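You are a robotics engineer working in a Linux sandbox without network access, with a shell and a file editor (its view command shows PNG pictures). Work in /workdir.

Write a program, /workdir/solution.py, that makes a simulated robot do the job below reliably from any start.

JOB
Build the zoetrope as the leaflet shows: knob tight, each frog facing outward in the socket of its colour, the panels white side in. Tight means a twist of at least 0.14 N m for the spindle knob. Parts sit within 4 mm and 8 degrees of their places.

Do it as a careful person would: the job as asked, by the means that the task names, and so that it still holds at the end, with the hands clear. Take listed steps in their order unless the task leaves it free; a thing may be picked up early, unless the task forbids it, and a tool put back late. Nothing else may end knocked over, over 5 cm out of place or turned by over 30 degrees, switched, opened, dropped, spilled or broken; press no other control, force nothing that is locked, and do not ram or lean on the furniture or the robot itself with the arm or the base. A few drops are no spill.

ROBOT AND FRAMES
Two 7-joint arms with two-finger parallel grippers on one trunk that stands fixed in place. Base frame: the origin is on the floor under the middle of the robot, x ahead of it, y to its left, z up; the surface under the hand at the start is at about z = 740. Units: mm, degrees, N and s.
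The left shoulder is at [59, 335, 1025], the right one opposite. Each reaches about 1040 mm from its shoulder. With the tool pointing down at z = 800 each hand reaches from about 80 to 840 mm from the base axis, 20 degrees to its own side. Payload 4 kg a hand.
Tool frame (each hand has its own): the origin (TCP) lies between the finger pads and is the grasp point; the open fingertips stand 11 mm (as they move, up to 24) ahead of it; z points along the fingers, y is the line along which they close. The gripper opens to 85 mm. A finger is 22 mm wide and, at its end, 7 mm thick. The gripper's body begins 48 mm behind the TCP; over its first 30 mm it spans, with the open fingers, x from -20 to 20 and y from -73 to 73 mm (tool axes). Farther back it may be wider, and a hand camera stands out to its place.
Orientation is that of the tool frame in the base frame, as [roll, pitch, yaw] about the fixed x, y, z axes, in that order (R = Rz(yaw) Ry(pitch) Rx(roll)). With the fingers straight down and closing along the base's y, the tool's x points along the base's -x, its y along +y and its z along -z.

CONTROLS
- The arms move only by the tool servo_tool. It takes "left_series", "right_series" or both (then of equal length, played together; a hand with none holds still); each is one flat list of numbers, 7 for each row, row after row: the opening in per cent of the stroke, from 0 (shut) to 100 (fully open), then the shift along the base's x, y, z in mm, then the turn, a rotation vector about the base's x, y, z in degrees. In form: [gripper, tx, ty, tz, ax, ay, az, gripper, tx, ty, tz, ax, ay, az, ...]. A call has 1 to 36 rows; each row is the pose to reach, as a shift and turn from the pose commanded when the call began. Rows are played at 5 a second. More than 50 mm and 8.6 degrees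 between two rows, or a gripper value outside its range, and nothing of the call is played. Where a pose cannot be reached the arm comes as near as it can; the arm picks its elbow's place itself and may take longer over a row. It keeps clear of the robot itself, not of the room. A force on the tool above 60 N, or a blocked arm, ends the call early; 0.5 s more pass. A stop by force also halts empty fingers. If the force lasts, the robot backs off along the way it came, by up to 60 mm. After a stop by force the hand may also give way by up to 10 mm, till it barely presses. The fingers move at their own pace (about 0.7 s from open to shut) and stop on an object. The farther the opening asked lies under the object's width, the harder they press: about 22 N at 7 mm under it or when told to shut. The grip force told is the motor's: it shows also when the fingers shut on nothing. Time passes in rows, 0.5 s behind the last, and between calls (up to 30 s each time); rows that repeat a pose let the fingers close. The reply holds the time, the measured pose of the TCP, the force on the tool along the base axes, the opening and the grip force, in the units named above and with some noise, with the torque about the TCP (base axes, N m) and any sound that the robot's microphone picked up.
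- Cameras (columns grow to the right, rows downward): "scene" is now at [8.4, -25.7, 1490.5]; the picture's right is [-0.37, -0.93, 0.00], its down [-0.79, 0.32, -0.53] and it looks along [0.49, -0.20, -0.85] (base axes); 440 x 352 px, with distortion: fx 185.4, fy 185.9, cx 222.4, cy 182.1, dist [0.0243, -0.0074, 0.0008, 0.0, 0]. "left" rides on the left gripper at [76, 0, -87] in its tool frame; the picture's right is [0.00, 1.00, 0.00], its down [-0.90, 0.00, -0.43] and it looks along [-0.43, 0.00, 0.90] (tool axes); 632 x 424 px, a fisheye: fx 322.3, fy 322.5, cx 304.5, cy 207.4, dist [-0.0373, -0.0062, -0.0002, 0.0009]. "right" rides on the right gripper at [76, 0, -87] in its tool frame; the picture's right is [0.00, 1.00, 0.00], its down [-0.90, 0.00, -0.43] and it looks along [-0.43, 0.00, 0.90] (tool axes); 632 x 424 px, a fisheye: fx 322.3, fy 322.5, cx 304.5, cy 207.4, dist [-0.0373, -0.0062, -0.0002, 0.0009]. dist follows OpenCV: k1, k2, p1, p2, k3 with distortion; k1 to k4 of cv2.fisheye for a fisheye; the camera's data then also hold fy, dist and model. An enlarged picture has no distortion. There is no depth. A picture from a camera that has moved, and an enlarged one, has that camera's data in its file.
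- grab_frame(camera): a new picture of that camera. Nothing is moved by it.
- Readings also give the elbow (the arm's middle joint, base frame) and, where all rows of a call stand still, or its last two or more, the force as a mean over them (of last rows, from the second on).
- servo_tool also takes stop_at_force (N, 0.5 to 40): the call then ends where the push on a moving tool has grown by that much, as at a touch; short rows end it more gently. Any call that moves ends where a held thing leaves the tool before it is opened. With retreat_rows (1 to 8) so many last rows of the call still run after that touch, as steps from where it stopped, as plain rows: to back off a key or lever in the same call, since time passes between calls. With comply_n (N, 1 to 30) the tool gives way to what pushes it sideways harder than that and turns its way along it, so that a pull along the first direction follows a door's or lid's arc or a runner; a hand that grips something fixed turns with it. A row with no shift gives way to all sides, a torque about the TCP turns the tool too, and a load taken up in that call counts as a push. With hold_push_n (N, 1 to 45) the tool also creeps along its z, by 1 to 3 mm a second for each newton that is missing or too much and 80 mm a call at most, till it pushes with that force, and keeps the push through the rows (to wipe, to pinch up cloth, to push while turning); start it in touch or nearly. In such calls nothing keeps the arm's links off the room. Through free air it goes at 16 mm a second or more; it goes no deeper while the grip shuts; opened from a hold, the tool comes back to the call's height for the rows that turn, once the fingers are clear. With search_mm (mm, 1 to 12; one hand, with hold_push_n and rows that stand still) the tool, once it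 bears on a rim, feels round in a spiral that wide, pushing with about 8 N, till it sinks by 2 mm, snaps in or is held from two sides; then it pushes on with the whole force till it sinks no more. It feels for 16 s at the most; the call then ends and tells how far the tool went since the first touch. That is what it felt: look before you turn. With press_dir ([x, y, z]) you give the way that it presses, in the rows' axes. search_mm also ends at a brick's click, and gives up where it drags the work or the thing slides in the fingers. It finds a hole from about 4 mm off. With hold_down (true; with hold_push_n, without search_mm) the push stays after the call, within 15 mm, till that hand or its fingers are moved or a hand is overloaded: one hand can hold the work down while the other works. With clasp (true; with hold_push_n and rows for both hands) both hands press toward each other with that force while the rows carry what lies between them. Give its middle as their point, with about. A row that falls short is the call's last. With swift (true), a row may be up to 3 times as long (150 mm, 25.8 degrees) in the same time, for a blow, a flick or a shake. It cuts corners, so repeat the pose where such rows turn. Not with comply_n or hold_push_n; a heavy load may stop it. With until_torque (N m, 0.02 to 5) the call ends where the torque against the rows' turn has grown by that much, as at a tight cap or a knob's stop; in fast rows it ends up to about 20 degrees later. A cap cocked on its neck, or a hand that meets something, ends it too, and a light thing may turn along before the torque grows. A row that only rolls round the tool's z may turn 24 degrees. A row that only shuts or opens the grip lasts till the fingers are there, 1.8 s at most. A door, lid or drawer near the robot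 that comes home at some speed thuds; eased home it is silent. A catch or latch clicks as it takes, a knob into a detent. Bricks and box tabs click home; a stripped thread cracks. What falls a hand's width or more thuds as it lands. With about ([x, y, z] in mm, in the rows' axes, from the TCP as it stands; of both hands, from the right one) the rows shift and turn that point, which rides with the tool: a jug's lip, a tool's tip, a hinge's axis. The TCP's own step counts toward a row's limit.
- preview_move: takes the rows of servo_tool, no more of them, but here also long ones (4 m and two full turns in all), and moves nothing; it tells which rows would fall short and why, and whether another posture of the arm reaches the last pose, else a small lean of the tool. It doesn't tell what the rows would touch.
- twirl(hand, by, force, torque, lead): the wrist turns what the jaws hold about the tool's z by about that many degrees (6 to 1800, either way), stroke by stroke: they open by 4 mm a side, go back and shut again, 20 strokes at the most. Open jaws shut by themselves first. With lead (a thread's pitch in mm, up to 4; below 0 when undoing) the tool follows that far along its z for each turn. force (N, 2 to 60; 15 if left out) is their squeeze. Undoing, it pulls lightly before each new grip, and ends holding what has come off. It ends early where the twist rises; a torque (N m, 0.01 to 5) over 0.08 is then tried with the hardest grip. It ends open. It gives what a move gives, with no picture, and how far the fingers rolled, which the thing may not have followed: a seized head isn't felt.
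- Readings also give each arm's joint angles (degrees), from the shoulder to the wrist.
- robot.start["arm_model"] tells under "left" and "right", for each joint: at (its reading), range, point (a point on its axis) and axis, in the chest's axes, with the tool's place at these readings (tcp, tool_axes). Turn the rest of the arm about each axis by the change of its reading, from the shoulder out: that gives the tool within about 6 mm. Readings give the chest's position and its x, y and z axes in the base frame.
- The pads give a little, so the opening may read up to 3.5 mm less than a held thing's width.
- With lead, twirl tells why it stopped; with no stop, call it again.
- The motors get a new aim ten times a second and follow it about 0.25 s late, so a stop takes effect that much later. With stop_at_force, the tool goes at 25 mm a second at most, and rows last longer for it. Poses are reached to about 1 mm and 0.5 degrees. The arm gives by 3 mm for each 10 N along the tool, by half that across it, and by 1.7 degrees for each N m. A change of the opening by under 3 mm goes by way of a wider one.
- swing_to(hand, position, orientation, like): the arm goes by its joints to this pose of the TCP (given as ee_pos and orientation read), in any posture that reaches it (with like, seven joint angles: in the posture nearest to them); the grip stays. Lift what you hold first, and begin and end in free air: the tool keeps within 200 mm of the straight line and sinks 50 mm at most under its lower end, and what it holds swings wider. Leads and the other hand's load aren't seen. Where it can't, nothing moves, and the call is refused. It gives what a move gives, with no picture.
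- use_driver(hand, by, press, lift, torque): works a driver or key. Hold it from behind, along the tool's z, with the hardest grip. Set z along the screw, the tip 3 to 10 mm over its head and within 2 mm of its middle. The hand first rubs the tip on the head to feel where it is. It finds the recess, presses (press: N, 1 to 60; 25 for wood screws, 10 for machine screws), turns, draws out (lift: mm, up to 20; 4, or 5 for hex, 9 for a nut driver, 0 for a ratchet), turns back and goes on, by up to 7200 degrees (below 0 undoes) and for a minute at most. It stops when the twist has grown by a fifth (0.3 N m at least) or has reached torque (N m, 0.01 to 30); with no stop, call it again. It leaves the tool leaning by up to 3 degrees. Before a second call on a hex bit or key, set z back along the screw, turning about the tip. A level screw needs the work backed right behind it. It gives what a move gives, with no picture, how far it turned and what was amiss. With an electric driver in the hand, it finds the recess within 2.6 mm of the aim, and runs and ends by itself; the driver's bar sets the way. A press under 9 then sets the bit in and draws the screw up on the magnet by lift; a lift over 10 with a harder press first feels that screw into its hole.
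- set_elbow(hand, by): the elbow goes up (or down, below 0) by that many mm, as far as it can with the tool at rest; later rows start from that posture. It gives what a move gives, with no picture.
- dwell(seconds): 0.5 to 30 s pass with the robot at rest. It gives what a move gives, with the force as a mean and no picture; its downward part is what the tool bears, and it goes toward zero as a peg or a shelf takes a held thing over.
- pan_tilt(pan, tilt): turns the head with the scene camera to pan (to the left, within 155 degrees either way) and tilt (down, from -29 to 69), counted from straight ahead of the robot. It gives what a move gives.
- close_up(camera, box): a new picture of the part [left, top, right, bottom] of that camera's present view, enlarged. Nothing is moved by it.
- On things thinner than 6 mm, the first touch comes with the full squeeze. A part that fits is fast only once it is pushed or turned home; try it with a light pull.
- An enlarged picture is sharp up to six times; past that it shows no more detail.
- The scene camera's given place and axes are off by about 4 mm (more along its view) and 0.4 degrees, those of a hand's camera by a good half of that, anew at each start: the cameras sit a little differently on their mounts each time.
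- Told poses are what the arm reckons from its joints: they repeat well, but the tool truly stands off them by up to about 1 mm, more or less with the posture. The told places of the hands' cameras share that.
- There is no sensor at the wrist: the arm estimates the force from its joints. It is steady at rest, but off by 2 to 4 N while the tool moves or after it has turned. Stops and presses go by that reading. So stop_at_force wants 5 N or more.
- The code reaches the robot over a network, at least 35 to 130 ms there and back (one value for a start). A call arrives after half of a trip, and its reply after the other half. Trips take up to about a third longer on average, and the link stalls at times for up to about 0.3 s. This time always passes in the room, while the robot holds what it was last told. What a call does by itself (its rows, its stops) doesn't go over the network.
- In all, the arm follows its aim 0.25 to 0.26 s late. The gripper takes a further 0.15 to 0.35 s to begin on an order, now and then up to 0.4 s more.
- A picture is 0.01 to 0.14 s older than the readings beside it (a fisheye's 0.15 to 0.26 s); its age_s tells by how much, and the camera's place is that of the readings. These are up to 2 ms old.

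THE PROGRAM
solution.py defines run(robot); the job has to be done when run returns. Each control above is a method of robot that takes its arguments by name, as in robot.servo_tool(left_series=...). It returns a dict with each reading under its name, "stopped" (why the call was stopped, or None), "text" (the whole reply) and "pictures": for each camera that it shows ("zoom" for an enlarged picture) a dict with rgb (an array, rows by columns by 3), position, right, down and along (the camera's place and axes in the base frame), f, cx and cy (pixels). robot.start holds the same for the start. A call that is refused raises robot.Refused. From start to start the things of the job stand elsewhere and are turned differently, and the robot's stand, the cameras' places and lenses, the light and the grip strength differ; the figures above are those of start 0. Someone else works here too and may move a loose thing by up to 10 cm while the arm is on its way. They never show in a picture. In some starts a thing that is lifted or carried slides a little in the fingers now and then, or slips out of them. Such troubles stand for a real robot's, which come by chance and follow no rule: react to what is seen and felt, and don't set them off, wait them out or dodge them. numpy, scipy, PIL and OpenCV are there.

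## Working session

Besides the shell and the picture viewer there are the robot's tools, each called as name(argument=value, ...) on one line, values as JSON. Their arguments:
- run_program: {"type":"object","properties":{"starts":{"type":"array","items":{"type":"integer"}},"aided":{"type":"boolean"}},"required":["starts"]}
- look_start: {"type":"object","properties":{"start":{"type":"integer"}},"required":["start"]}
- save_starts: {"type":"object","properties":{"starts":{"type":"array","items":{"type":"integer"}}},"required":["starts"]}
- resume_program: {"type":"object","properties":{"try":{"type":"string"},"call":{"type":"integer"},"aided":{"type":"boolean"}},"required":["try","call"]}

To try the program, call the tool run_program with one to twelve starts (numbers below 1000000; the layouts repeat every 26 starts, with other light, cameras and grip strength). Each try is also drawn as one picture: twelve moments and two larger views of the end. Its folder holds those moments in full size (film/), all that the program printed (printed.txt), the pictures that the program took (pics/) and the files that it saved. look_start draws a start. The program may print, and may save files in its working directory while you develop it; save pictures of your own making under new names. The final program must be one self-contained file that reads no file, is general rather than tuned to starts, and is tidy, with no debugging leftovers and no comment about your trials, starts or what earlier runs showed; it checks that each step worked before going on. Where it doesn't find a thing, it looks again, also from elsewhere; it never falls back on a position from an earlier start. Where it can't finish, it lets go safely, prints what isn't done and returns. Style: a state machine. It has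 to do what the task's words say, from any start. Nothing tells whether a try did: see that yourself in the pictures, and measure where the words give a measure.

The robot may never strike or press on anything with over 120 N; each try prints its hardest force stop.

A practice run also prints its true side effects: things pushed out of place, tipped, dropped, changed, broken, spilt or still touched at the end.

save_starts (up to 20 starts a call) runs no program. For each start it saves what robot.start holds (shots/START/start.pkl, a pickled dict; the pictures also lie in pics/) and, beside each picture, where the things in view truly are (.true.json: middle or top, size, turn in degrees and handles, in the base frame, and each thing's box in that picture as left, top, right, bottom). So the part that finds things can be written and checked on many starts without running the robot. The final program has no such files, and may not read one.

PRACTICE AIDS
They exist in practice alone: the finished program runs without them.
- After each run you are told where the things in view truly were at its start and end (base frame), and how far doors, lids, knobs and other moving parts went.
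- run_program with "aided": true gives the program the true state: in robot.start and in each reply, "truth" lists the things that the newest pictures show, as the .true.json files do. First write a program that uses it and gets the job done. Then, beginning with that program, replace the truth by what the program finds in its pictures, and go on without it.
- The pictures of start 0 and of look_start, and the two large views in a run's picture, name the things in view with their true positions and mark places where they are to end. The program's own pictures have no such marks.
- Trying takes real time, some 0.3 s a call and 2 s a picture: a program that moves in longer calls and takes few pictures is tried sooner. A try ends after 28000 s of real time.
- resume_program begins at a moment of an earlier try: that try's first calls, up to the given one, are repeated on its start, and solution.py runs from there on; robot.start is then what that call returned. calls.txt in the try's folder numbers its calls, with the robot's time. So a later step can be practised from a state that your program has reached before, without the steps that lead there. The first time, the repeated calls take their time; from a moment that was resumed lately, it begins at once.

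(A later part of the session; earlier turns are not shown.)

View /workdir/pics/b.png

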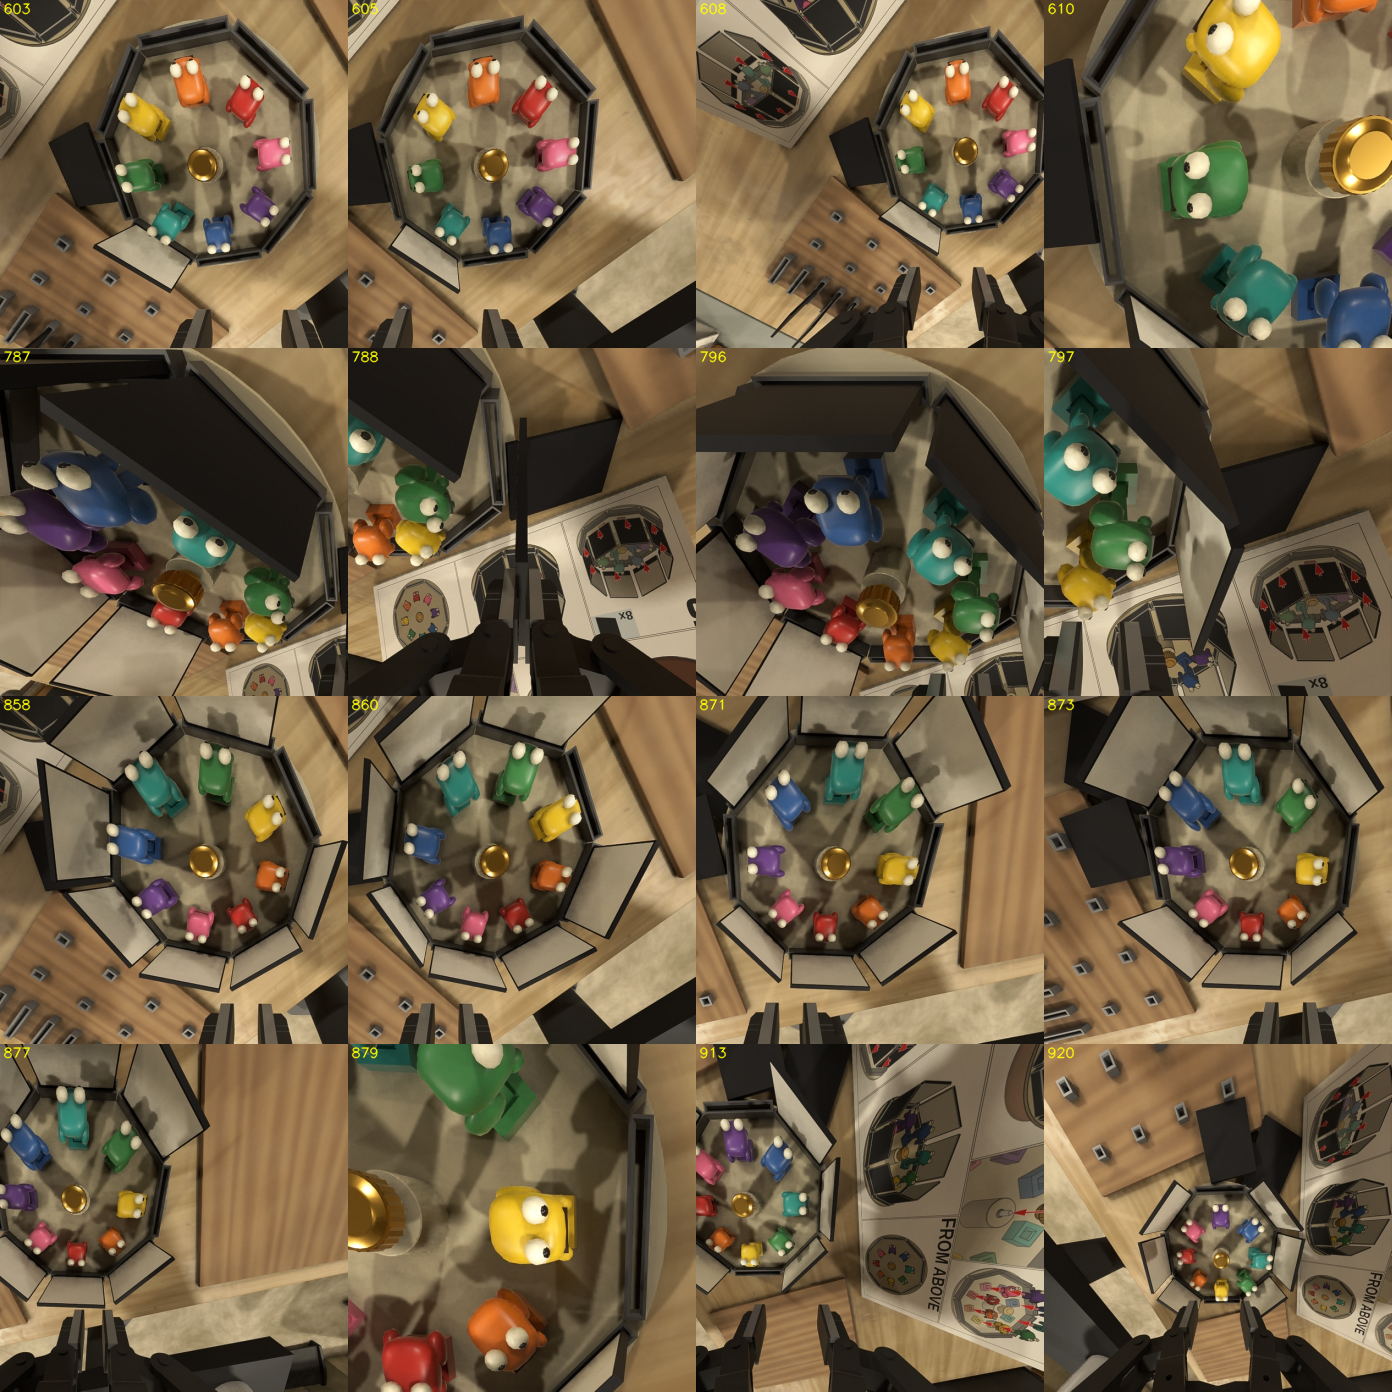

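```bash
cd /workdir; ls; ls src tools; wc -l src/*; md5sum solution.py
```

```text
__pycache__
backup
pics
runs
shots
solution.py
src
start0
tools
src:
00_head.py
10_geometry.py
15_colour.py
20_robot.py
30_parts.py
40_vision.py
45_scene.py
50_plan.py
60_machine.py

tools:
base.py
c1.py
c2.py
c3.py
cal8.pkl
cal8f.pkl
collect.py
debug.py
drop.py
drop2.py
ed.py
exp.sh
f1.py
final.sh
fit1.py
fit2.py
fit3.py
fit4.py
fit5.py
fit6.py
fit7.py
g1.py
g2.py
h1.py
h2.py
h3.py
h4.py
h5.py
h6.py
h7.py
k1.py
k2.py
k3.py
k4.py
k5.py
k6.py
k7.py
k8.py
k9.py
kin.py
lastloc.py
lib.py
mont.py
moves.py
one.py
p1.py
p10.py
p11.py
p12.py
p2.py
p3.py
p4.py
p5.py
p6.py
p7.py
p8.py
p9.py
pics.py
replay.py
rerun.py
res.sh
s1.py
s2.py
s3.py
sb.sh
shw.py
sim.py
slides.py
st.sh
t1.py
t2.py
tq.sh
tr.sh
truth.py
v1.py
w1.py
w2.py
w3.py
w4.py
w5.py
x.py
    18 src/00_head.py
   469 src/10_geometry.py
    67 src/15_colour.py
   245 src/20_robot.py
   398 src/30_parts.py
   432 src/40_vision.py
   282 src/45_scene.py
   381 src/50_plan.py
   626 src/60_machine.py
  2918 total
2edd192a1b7eea657e8f3c9e452d3fa4  solution.py
```

```bash
cd /workdir; cat src/60*.py
```

```text
# --------------------------------------------------------------------------
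# The state machine
# --------------------------------------------------------------------------

TIGHT = 0.14        # N m that the knob must take.
PATIENCE = 12       # Setbacks after which a part is given up.
SLACK = 4.0         # A part that bears on something within so much of its seat's bottom is taken to be in.
MISREADINGS = (ValueError, IndexError, ArithmeticError, cv2.error)


class State(Enum):
    PREPARE = auto()
    SURVEY = auto()
    CHOOSE = auto()
    SEARCH = auto()
    LOCATE = auto()
    PLAN = auto()
    SPIN = auto()
    DRAG = auto()
    MAKE_ROOM = auto()
    PICK = auto()
    SET_ASIDE = auto()
    OFFER = auto()
    TAKE_OVER = auto()
    CARRY = auto()
    INSERT = auto()
    TIGHTEN = auto()
    RELEASE = auto()
    INSPECT = auto()
    RECOVER = auto()
    FINISH = auto()
    DONE = auto()


LOOKING = {State.PREPARE, State.SURVEY, State.CHOOSE, State.SEARCH, State.LOCATE, State.PLAN, State.MAKE_ROOM,
           State.INSPECT}
AFTER_PICK = {Way.DIRECT: State.CARRY, Way.HANDED: State.OFFER, Way.ASIDE: State.SET_ASIDE}


class Builder:
    """Each state is the method of its name; it returns the next state, or raises a Setback."""

    def __init__(self, robot):
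        self.rig, self.scene = Rig(robot), Scene()
        self.planner = Planner(self.rig, self.scene)
        self.arms = list(self.rig.arms.values())
        self.arm = self.rig.arms["right"]
        self.part = None            # The part that is worked on,
        self.aside = False          # whether it is only to be moved out of the way,
        self.plans = []             # the ways to do so, the chosen one first,
        self.held = None            # and its pose in the tool frame while self.arm holds it.
        self.surveyed = False
        self.inspected = True       # Nothing has been built in since the last inspection.
        self.shaken = False         # A mishap since then may have knocked something that is built in.
        self.setbacks = 0

    def run(self):
        state = State.PREPARE
        while state is not State.DONE:
            state = self.step(state)
        missing = [part.name for part in self.scene.parts if not part.fitted]
        print(f"Not done: {', '.join(missing)}." if missing else "The zoetrope is built.")

    def step(self, state):
        try:
            return getattr(self, state.name.lower())()
        except (Setback, self.rig.robot.Refused) + MISREADINGS as trouble:
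            print(f"{state.name.lower()}: {trouble}")
            self.shaken |= state not in LOOKING and self.scene.knob.fitted
            return {State.RECOVER: State.CHOOSE, State.FINISH: State.DONE}.get(state, State.RECOVER)

    # Moves and looks that several states share.

    def load(self, arm):
        """The part that an arm holds and its pose in the tool frame, if any."""
        return (self.part, self.held) if self.held and arm is self.arm else ()

    def go(self, arm, courses, again=True):
        """Takes an arm to the start of the first course of poses that it can follow; returns that course's number."""
        for number, course in enumerate(courses):
            rows = self.planner.route(arm, course[0], *self.load(arm))
            if rows and arm.can_follow(rows, course[1:]):
                arm.follow(rows)
                return number
        if arm.parked or not courses or not again:
            raise NoWay(f"the {arm.side} arm finds no way")
        self.park(arm)
        return self.go(arm, courses, again=False)

    def park(self, arm):
        if not arm.parked:
            arm.follow(self.planner.route(arm, arm.park, *self.load(arm)) or arm.way_home())
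        if arm.drift > 25:
            arm.swing(arm.park)

    def use(self, arm):
        """Makes room for an arm."""
        self.park(self.rig.other(arm))
        if arm.drift > 90 and not self.load(arm):
            self.park(arm)

    def overview(self):
        """The table from the head camera, drawn as if seen from above at a pixel per mm."""
        for arm in self.arms:
            self.park(arm)
        tiles = [self.rig.head.zoom(block((x - 185, x + 185), (y - 185, y + 185), [TABLE]))
                 for x in (320, 680) for y in (-670, -320, 30, 380)]
        x, y, z = tiles[0].pose.p
        return redrawn(tiles, -EY, -UP, z - TABLE, (620 - y, 950 - x), (1470, 820))

    def look_twice(self, arm, thing, point, distance, radii, face=UP):
        """Two pictures of a point from a hand camera, showing so much around it."""
        self.use(arm)
        pairs = self.planner.viewpoints(arm, thing, point, distance, face)
        second = pairs[self.go(arm, pairs)][1]
        views = [arm.camera.zoom(ball(point, radii[0]))]
        arm.move(second)
        return views + [arm.camera.zoom(ball(point, radii[1]))]

    def nearest_arm(self, point):
        return min(self.arms, key=lambda arm: abs(norm((point - arm.shoulder)[:2]) - 430) + 80 * arm.parked)

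    def look_at_platter(self, arm):
        platter = self.scene.platter
        view = arm.camera.zoom(platter.pose(platter.clouds[0]))
        load = self.part.clouds if self.load(arm) else []
        self.scene.measure_platter([view], [(arm.pose @ self.held)(cloud) for cloud in load])

    def look_at_part(self, arm, expected, how):
        """Measures the part near an expected pose; tells whether it is there."""
        part = self.part
        view = arm.camera.zoom(ball(expected(part.middle), part.size + 8))
        axes = fingers_down(arm.pose.yaw) if arm.pose.tilt > STEEP else arm.pose.R
        pose, merit = self.scene.remeasure([view], part, expected, axes, how)
        part.pose = pose if merit > 0.75 * part.sure else expected
        return merit > 0.75 * part.sure

    def look_at_load(self):
        """Measures how the part sits in the hand; tells whether it was made out."""
        arm, part = self.arm, self.part
        if not self.holding():
            raise Setback(f"the {part.name} is no longer in the hand")
        seen = self.look_at_part(arm, arm.pose @ self.held, BY_THE_HIPS if isinstance(part, Frog) else IN_HAND)
        self.held = arm.pose.inv() @ part.pose
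        return seen

    def holding(self):
        return self.held is not None and self.arm.width > self.arm.opening + 1.5

    def take(self, arm, grasp, how):
        """From the standoff: looks at the part once more, closes in and grips. Returns its pose in the tool frame."""
        part, place = self.part, self.part.place
        if not self.look_at_part(arm, part.pose, how) or norm(part.place - place) > 6:
            raise Setback(f"the {part.name} is not where it was")
        tool = part.pose @ grasp.tool
        part.fumbles += (grasp,)
        arm.move(backed(tool, 0.7 * STANDOFF), 8)
        if arm.feel(backed(tool, 5), 8, 4.0):
            raise Setback(f"the fingers met something on the way to the {part.name}")
        if arm.feel(backed(tool, -grasp.probe), 8):
            arm.move(backed(arm.pose, max(1.5, tip_ahead(grasp.width) - tip_ahead(grasp.opening) - 0.7)))
        arm.grip(max(0.0, grasp.width - grasp.leeway - 3.5))
        if abs(arm.width - grasp.width) > grasp.leeway:
            raise Setback(f"the fingers shut to {arm.width:.0f} mm, which is not the {part.name}")
        part.fumbles, off = (), arm.pose.inv() @ tool
        return Pose(turn(turn_vector(off.R) * EY), off.p * (1, 0, 1)) @ grasp.tool.inv()

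    def let_go(self, arm, distance=STANDOFF):
        if arm.opening < arm.width - 1:
            arm.grip(arm.width + PLAY)
        arm.move(backed(arm.pose, distance), 10)

    def over_seat(self, height):
        """The tool pose that holds the part so high above the point where it enters its seat."""
        seat = self.planner.seat_for(self.arm, self.part, self.plans[0].station, self.held.inv())
        return seat.shifted(UP * (self.part.travel + height)) @ self.held.inv()

    # The states.

    def prepare(self):
        """Parks the arms, and corrects each hand camera by how it sees its own fingers."""
        for arm in self.arms:
            if arm.width < STROKE - 1:
                arm.grip(STROKE)
            fits = [mount_error(arm.camera.frame(), arm.pose, arm.width)]
            if not arm.parked:
                arm.follow(arm.way_home())
            self.park(arm)
            fits.append(mount_error(arm.camera.frame(), arm.pose, arm.width))
            good = [np.r_[fit.pose.p, turn_vector(fit.pose.R)] for fit in fits if fit.merit > 0.8]
            if not good:
                arm.move(Pose(arm.pose.R, (420, 250 * arm.sign, 1090)))
                raise Setback(f"the {arm.side} camera does not show the fingers clearly")
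            arm.camera.error = Pose().nudged(np.mean(good, 0))
            arm.camera.balance(arm.camera.frame(), arm.pose(pad_points(arm.width)))
        self.rig.call("pan_tilt", pan=-12, tilt=57)
        self.rig.head.frame()
        return State.SURVEY

    def survey(self):
        """Finds everything with the head camera, then measures the foot and the rack from close by."""
        scene, head = self.scene, self.rig.head
        front = head.zoom(ball((700, -130, 900), 370))
        scene.spot_fixture(front, scene.leaflet, (480, 900), (-450, 200), np.arange(-20, 21, 2.5))
        head.balance(front, scene.leaflet.pose(Leaflet.CLOUD), Leaflet.PAPER)
        top = self.overview()
        scene.spot_fixture(top, scene.foot, (230, 750), (-450, 200), [0])
        scene.spot_fixture(top, scene.rack, (300, 700), (40, 480), np.arange(-10, 11, 2))
        scene.fill_rack()
        rough = scene.foot.pose
        self.measure_foot(self.rig.arms["right"])
        shift = (scene.foot.pose.p - rough.p) * (1, 1, 0)
        head.error = head.error.shifted(shift @ head.lens.told.R)
        for seen in (top, scene.leaflet, scene.rack):
            seen.pose = seen.pose.shifted(shift)
        scene.platter.pose, _ = scene.spot(top, scene.platter)
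        if not scene.platter.pose:
            raise Setback("the platter was not found")
        scene.spot_board(top)
        scene.refresh(top)
        views = self.look_twice(self.rig.arms["left"], scene.rack, scene.rack.pose((30, 0, 110)), 230, (190, 190))
        scene.rack.pose, _ = fit_pose(views, scene.rack.edges, scene.rack.pose, (8, 5, 3, 1.5), LEVEL)
        scene.fill_rack()
        for view in views:
            scene.refresh(view)
        self.surveyed = True
        return State.CHOOSE

    def measure_foot(self, arm):
        """Measures the foot from close by; returns a view of all that the platter will cover."""
        foot = self.scene.foot
        views = self.look_twice(arm, foot, foot.pose(UP * Foot.COLLAR), 250, (175, 100))
        x, y, _ = foot.pose.p
        rough, _ = find_fixture(views[0], foot, (x - 120, x + 120), (y - 120, y + 120), [0])
        pose, merit = fit_pose(views, foot.edges, rough, (3, 1.5, 0.8), (0, 0, 0.3, 30, 30, 30))
        if merit < 0.35:
            raise Setback("the foot was not found")
        foot.pose = pose
        return views[0]

    def choose(self):
        """Picks the next part, in the leaflet's order."""
        scene, planner = self.scene, self.planner
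        if not self.surveyed or self.setbacks > 8 * PATIENCE:
            return State.PREPARE if self.setbacks < 3 else State.FINISH
        if self.held:
            return State.RECOVER
        waiting = []
        for stage in scene.stages:
            waiting = [part for part in stage if not part.fitted and part.setbacks < PATIENCE]
            if waiting or (len(stage) == 1 and not stage[0].fitted):
                break
        self.part = None
        uncovered = all(part.pose and not scene.near_platter(part) for part in waiting)
        if (self.shaken and uncovered) or (not self.inspected and waiting in ([], scene.panels)):
            return State.INSPECT
        if not waiting:
            return State.FINISH
        blocking = self.blocking()
        self.aside, waiting = bool(blocking), blocking or waiting
        seen = [part for part in waiting if part.pose]
        if not seen:
            self.part = waiting[0]
            return State.SEARCH
        best = {part: (planner.plans(part, self.aside) or [Plan(90, self.nearest_arm(part.place), None)])[0]
                for part in seen}
        self.part = min(seen, key=lambda part: self.turn_of(part, best[part]))
        self.arm = best[self.part].arm
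        return State.LOCATE

    def blocking(self):
        return [part for part in self.planner.blocking() if part.setbacks < PATIENCE]

    def turn_of(self, part, plan):
        """Sorts parts: first those that may be in the way, then those that are low, easy and far from the edge."""
        urgency = 150 * self.scene.near_platter(part) + 100 * bool(part.falls) * (part.setbacks < PATIENCE / 2)
        rank = plan.cost + part.middle[2] + 15 * (part.setbacks // 3) - urgency
        return round(rank / 2), -self.scene.from_edge(part.place)

    def search(self):
        """Looks for a lost part with the head camera, then with the hands: where it fell, and all over the table."""
        scene, part = self.scene, self.part
        top = self.overview()
        scene.refresh(top, part)
        fit = scene.spot(top, part)
        bearing = 137 * part.setbacks
        likely = itertools.product([*part.falls[-1:], scene.foot.pose.p], (UP, level(bearing), level(bearing + 90)))
        all_over = itertools.product(scene.rack.pose(block((-60, 160), (-230, -20, -600), [0])), [UP])
        for (x, y, _), face in itertools.chain(likely, all_over):
            point = np.array([x, y, TABLE + 80]) + 30 * level(bearing)
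            if fit.merit < 0.7:
                with contextlib.suppress(Setback):
                    views = self.look_twice(self.nearest_arm(point), None, point, 230, (180, 180), face)
                    fits = [scene.stray_panel(views, part)] if isinstance(part, Panel) else []
                    fit = best_fit([fit] + fits + [scene.spot(view, part) for view in views])
        if fit.merit < part.sure / 3:
            part.setbacks += 2
            raise Setback(f"the {part.name} is nowhere to be seen")
        part.pose, part.merit = fit
        return State.CHOOSE

    def locate(self):
        """Measures the part from two sides with the hand that is to take it; it may turn out to be home."""
        scene, part = self.scene, self.part
        if part is scene.platter and not self.aside:
            scene.refresh(self.measure_foot(self.arm))
            if self.blocking():
                return State.CHOOSE
        views = self.look_twice(self.arm, part, part.place, 200 + part.size / 2, (part.size / 2 + 115, part.size + 15))
        scene.refresh(views[0], part)
        place, near_platter = part.place, scene.near_platter(part)
        if near_platter:
            self.look_at_platter(self.arm)
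        fit = scene.measure(views, part)
        if near_platter and part is not scene.knob:
            nearest = min(scene.stations(part), key=lambda station: norm(scene.seat(part, station).p - place))
< truncated lines 317-333 >
...    self.plans = self.planner.plans(part, self.aside)
        if not self.plans:
            part.barred = ()
            return State.DRAG if isinstance(part, Panel) else State.MAKE_ROOM
        if isinstance(part, Panel) and len(part.fumbles) > 1 and any(self.planner.drags(part)):
            return State.DRAG
        return State.SPIN if self.plans[0].spin else State.PICK

    def spin(self):
        """Turns the platter by its hub, so that the seat comes into reach."""
        platter, angle = self.scene.platter, self.plans[0].spin
        free = [self.rig.other(self.arm)] if self.held else [self.arm, self.rig.other(self.arm)]
        arm = next((arm for arm in free if self.planner.hub_turns(arm, angle)), free[0])
        tools, half = self.planner.hub_turns(arm, angle), Pose(turn(-UP * angle / 2))
        self.use(arm)
        arm.opening = Platter.HUB_GRASP.opening
        tool = tools[self.go(arm, [[backed(tool, 80), tool, tool @ half, tool @ half @ half] for tool in tools])]
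        on_hub = platter.pose.inv() @ tool
        self.look_at_platter(arm)
        tool = platter.pose @ on_hub
        arm.move(backed(tool, 60), 10)
        if arm.feel(tool, 8, 4.0):
            raise Setback("the fingers met something on the way to the hub")
        arm.grip(Platter.HUB_GRASP.width - 4)
        arm.follow(arm.leg(tool, tool @ half) + arm.leg(tool @ half, tool @ half @ half))
        self.let_go(arm, 80)
        self.scene.place_platter(platter.pose @ Pose(turn(UP * angle)))
        self.look_at_platter(arm)
        self.part.setbacks += 0.5
        return State.CARRY if self.held else State.PLAN

    def drag(self):
        """Draws a panel that lies where the fingers have no room into the open, with the fingertips on its face."""
        part = self.part
        touch, goal = next(self.planner.drags(part), (None, None))
        if not touch:
            raise Setback(f"there is no way to take the {part.name}")
        self.arm = arm = touch.arm
        tool = part.pose @ touch.grasp.tool
        self.use(arm)
        self.go(arm, [[backed(tool, STANDOFF), tool, goal @ touch.grasp.tool]])
        arm.grip(touch.grasp.opening)
        if arm.feel(backed(tool, 8), 8, 4.0) or not arm.feel(backed(tool, -10), 6, 1.0):
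            raise Setback(f"the fingers did not come to rest on the {part.name}")
        arm.play(arm.leg(arm.pose, goal @ part.pose.inv() @ arm.pose, 6)[:36], hold_push_n=8)
        part.pose, part.fumbles = goal, ()
        part.setbacks += 1
        self.let_go(arm)
        return State.CHOOSE

    def make_room(self):
        """Turns to a built-in part that must come out again, as it keeps the fingers from one that fell beside it."""
        neighbour = self.planner.hindrance(self.part)
        if not neighbour:
            raise Setback(f"there is no way to take the {self.part.name}")
        self.part.setbacks += 1
        self.part, self.aside, neighbour.fitted = neighbour, True, False
        return State.PLAN

    def pick(self):
        """Takes the part from where it stands or lies."""
        part, plans = self.part, [plan for plan in self.plans if not plan.spin]
        self.arm = arm = plans[0].arm
        own = one_per_grasp([plan for plan in plans if plan.arm is arm], 8)
        self.use(arm)
        tools = [part.pose @ plan.grasp.tool for plan in own]
        try:
            self.plans = [own[self.go(arm, [[backed(tool, STANDOFF), tool] for tool in tools])]]
        except NoWay:
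            part.barred += (arm,)
            return State.PLAN
        arm.grip(self.plans[0].grasp.opening)
        self.held, part.barred = self.take(arm, self.plans[0].grasp, AT_REST), ()
        if part is self.scene.knob and self.scene.platter.fitted and self.scene.on_spindle(part):
            return State.TIGHTEN
        if any(arm.feel(pose, 20, 4.0) for pose in self.planner.way_out(arm, part, self.held)):
            self.held = None if self.holding() else self.held
            raise Setback(f"the {part.name} does not come free")
        return AFTER_PICK[self.plans[0].way]

    def set_aside(self):
        """Puts the part down where it is not in the way and can be taken anew."""
        arm, part = self.arm, self.part
        self.use(arm)
        part.pose = arm.pose @ self.held
        spots = self.planner.free_spots(arm, part, self.held)
        tools = [spot @ self.held.inv() for spot in spots]
        spot = spots[self.go(arm, [[tool.shifted(UP * 40), tool] for tool in tools])]
        if spot.tilt < 10:
            self.look_at_load()
        tool = spot @ self.held.inv()
        arm.move(tool.shifted(UP * 30), 8)
        arm.feel(tool.shifted(-UP * 6), 6, 1.5)
        part.pose, self.held = arm.pose @ self.held, None
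        part.setbacks += 0.5
        arm.grip(arm.width + PLAY * (2 if isinstance(part, Frog) else 1))
        self.let_go(arm)
        return State.CHOOSE

    def offer(self):
        """Holds the part out to the other hand, which looks how it is held."""
        giver, part = self.arm, self.part
        taker = self.rig.other(giver)
        self.use(giver)
        meetings = self.planner.meetings(giver, part, self.held)
        _, grasp = meetings[self.go(giver, [[pose @ self.held.inv()] for pose, _ in meetings])]
        part.pose = giver.pose @ self.held
        taker.opening, views = grasp.opening, []
        for lookout in lookouts(part, part.pose @ grasp.tool):
            if not self.holding():
                raise Setback(f"the {part.name} is no longer in the hand")
            self.go(taker, [[lookout]])
            views.append(taker.camera.zoom(ball(part.place, part.size + 15)))
        expected, (pose, merit) = part.pose, self.scene.measure_offered(views, part, giver.pose)
        if merit > 0.75 * part.sure:
            part.pose, self.held = pose, giver.pose.inv() @ pose
        if merit < 0.75 * part.sure or isinstance(part, Panel) and (merit < 0.55 or band_contrast(views, pose) < 1.4):
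            raise Setback(f"the {part.name} was not made out in the hand")
        if any(np.less(grasp.tool.gap(self.held.inv()), (8, 12)).all() for grasp in part.grasps()):
            self.plans = [self.plans[0]._replace(way=Way.DIRECT)]
            return State.CARRY
        if angle_between(expected.R[:, 2], pose.R[:, 2]) > 45:
            part.setbacks += 0.5
            return State.OFFER if part.setbacks < PATIENCE else State.SET_ASIDE
        return State.TAKE_OVER

    def take_over(self):
        """The other hand takes the part that is held out to it."""
        giver, part = self.arm, self.part
        taker = self.rig.other(giver)
        plans = self.planner.within_reach(part, self.planner.takeovers(giver, part, self.held))
        tools = [part.pose @ plan.grasp.tool for plan in plans]
        plan = plans[self.go(taker, [[backed(tool, STANDOFF), tool] for tool in tools])]
        taker.grip(plan.grasp.opening)
        self.held = self.take(taker, plan.grasp, MEASURED)
        self.arm, self.plans = taker, [plan]
        self.let_go(giver, 2 * STANDOFF)
        return AFTER_PICK[plan.way]

    def carry(self):
        """Brings the part over its seat, and measures both on the way down."""
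        arm, part, scene = self.arm, self.part, self.scene
        self.use(arm)
        if part is scene.platter:
            view = self.rig.head.zoom(ball(scene.foot.pose.p, 220))
            if scene.foot_has_moved(view):
                raise Setback("the foot is not where it was")
            scene.refresh(view)
            if any(other is not part for other in self.blocking()):
                raise Setback("the platter's place is not clear")
        picks = [Plan(0, arm, self.plans[0].grasp._replace(tool=self.held.inv()))]
        plans = self.planner.ways_in(part, picks, 2.0)
        if not plans:
            raise Setback(f"the {arm.side} arm cannot bring the {part.name} to its seat")
        self.plans = plans
        if plans[0].spin:
            return State.SPIN
        seat = scene.seat(part, plans[0].station)
        beside = part.sidestep * seat.R[:, 0]
        above = self.over_seat(CRUISE - seat.p[2] - part.travel).shifted(beside)
        try:
            self.go(arm, [[above, self.over_seat(-part.travel)]])
        except NoWay:
            self.plans = self.planner.after_spin(part, picks, -0.5) or plans
            if not self.plans[0].spin:
                raise
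            return State.SPIN
        for height in (14, 6):
            if scene.platter.fitted:
                self.look_at_platter(arm)
            self.look_at_load()
            if part is scene.knob and self.held.tilt < 174:
                return State.SET_ASIDE
            arm.move(self.over_seat(height).shifted(beside * (height > 10)), 10)
        return State.INSERT

    def insert(self):
        """Lowers the part into its seat. If it catches, it is lifted and tried a little to each side."""
        arm, part = self.arm, self.part
        shift, slack = np.zeros(3), SLACK + part.travel * (part is self.scene.knob)
        for bearing in (0, 180, 90, 270, 0):
            height = self.lower(shift, slack)
            if height < slack:
                return State.TIGHTEN if part is self.scene.knob else State.RELEASE
            arm.feel(arm.pose.shifted(UP * max(3.0, part.travel + 5 - height)), 20)
            shift, slack = level(arm.pose.yaw + bearing) * (1.0 if height < part.travel - 1 else 2.4), slack + 0.6
        raise Setback(f"the {part.name} ended {height:.0f} mm above its seat")

    def lower(self, shift, slack):
        """Lowers the part, in short steps at first, until it bears on something; returns its height over its seat."""
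        arm, part = self.arm, self.part
        seat, bottom = self.scene.seat(part, self.plans[0].station), self.over_seat(-part.travel - 13).shifted(shift)
        for height in (3.5, 1.0):
            arm.feel(self.over_seat(height).shifted(shift), 7)
        heights = [np.inf]
        while len(heights) < 2 or slack < heights[-1] < heights[-2] - 1:
            if not arm.feel(bottom, 7, max(1.0, part.travel / 25)):
                raise Setback(f"the {part.name} found nothing to bear on")
            heights.append((arm.pose @ self.held).p[2] - seat.p[2])
        if heights[-1] > slack or isinstance(part, Frog):
            if not self.look_at_load():
                raise Setback(f"the {part.name} has turned in the fingers")
        part.pose = arm.pose @ self.held
        return part.pose.p[2] - seat.p[2]

    def tighten(self):
        """Screws the knob down until it stops, and measures the twist that it takes."""
        arm, knob = self.arm, self.part
        self.held = None
        for count in range(8):
            reply = self.rig.call("twirl", hand=arm.side, by=720, lead=Knob.LEAD, torque=1.4 * TIGHT)
            arm.opening, seat = arm.width, self.scene.seat(knob, None)
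            if arm.width < Knob.TWIST_GRASP.width + 3:
                arm.grip(Knob.TWIST_GRASP.opening)
            arm.move(Pose(fingers_down(arm.pose.yaw), seat(Knob.TWIST_GRASP.tool.p)))
            rest = knob.pose.p[2] - seat.p[2] - Knob.LEAD * reply["fingers rolled"] / 360
            if not self.look_at_part(arm, seat.shifted(UP * max(0.0, rest)), SEATED):
                raise Setback("the knob is no longer on the spindle")
            if (reply["stopped"] or count > 2) and self.scene.is_home(knob, None) and self.twist(arm) > 1.2 * TIGHT:
                return State.RELEASE
        raise Setback("the knob does not get tight")

    def twist(self, arm):
        """Turns the knob against its stop with the hardest grip; returns the highest torque that it took."""
        opening, loaded = arm.opening, []
        idle = arm.steady_torque(6)
        arm.grip(0)
        while len(loaded) < 16 and max(loaded, default=idle) - idle < 2 * TIGHT:
            arm.play([arm.pose @ Pose(turn(UP * 3.0))] * 2)
            loaded.append(arm.steady_torque(2))
        arm.grip(opening)
        return max(loaded) - (idle + arm.steady_torque(6)) / 2

    def release(self):
        """Lets go, draws back and looks whether the part stayed home."""
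        arm, part, scene = self.arm, self.part, self.scene
        self.held, self.inspected = None, False
        self.let_go(arm, STANDOFF + 30 * (part is scene.platter))
        if isinstance(part, Panel):
            with contextlib.suppress(Setback):
                arm.move(arm.pose.shifted(50 * part.pose.R[:, 0]), 15)
        if part is not scene.platter:
            self.look_at_platter(arm)
        if not scene.check_seat([arm.camera.zoom(ball(part.place, part.size + 8))], part, self.plans[0].station):
            raise Setback(f"the {part.name} is not seen in its seat")
        scene.place_platter(Pose.upright(scene.platter.pose.p, scene.platter.pose.yaw))
        return State.CHOOSE

    def inspect(self):
        """Looks over all that is built in; a part that is not seen in its seat gets a closer look."""
        scene, self.inspected, self.shaken = self.scene, True, False
        self.arm = self.nearest_arm(scene.platter.place)
        views = self.look_twice(self.arm, scene.platter, scene.platter.pose(UP * 70), 240, (125, 125))
        scene.measure_platter(views, [])
        for part in scene.frogs + scene.panels:
            if part.fitted and not scene.check_seat(views, part, part.station):
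                part.setbacks += 1
        return State.CHOOSE

    def recover(self):
        """Gets the hands clear after a setback. A part that is still held is tried again, then put down."""
        arm, part = self.arm, self.part
        self.setbacks += 1
        if part:
            part.setbacks += 1
        if self.held and not self.holding():
            part.falls += (arm.pose.p,)
            part.pose, part.merit, self.held = None, 0.0, None
        for free in self.arms:
            if not free.parked and not self.load(free):
                self.let_go(free, STANDOFF * (free.pose.p[2] < CRUISE + 180))
        if not self.held:
            return State.SEARCH if part and not part.pose and part.setbacks < PATIENCE / 2 else State.CHOOSE
        if part.setbacks > PATIENCE + 2:
            return State.FINISH
        arm.move(raised(arm.pose, laden(arm.width, part, self.held), CRUISE), 10)
        if part is self.scene.platter or part.setbacks >= PATIENCE or int(part.setbacks) % 4 == 3:
            return State.SET_ASIDE
        return AFTER_PICK[self.plans[0].way]

    def finish(self):
        """Lowers and lets go of whatever is still held, and takes both hands away."""
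        if self.holding():
            while not self.arm.feel(self.arm.pose.shifted(-UP * 60), 7, 4.0) and self.arm.pose.p[2] > TABLE + 30:
                pass
            self.held = None
            self.let_go(self.arm)
        for arm in self.arms:
            self.park(arm)
        return State.DONE


def run(robot):
    Builder(robot).run()
```

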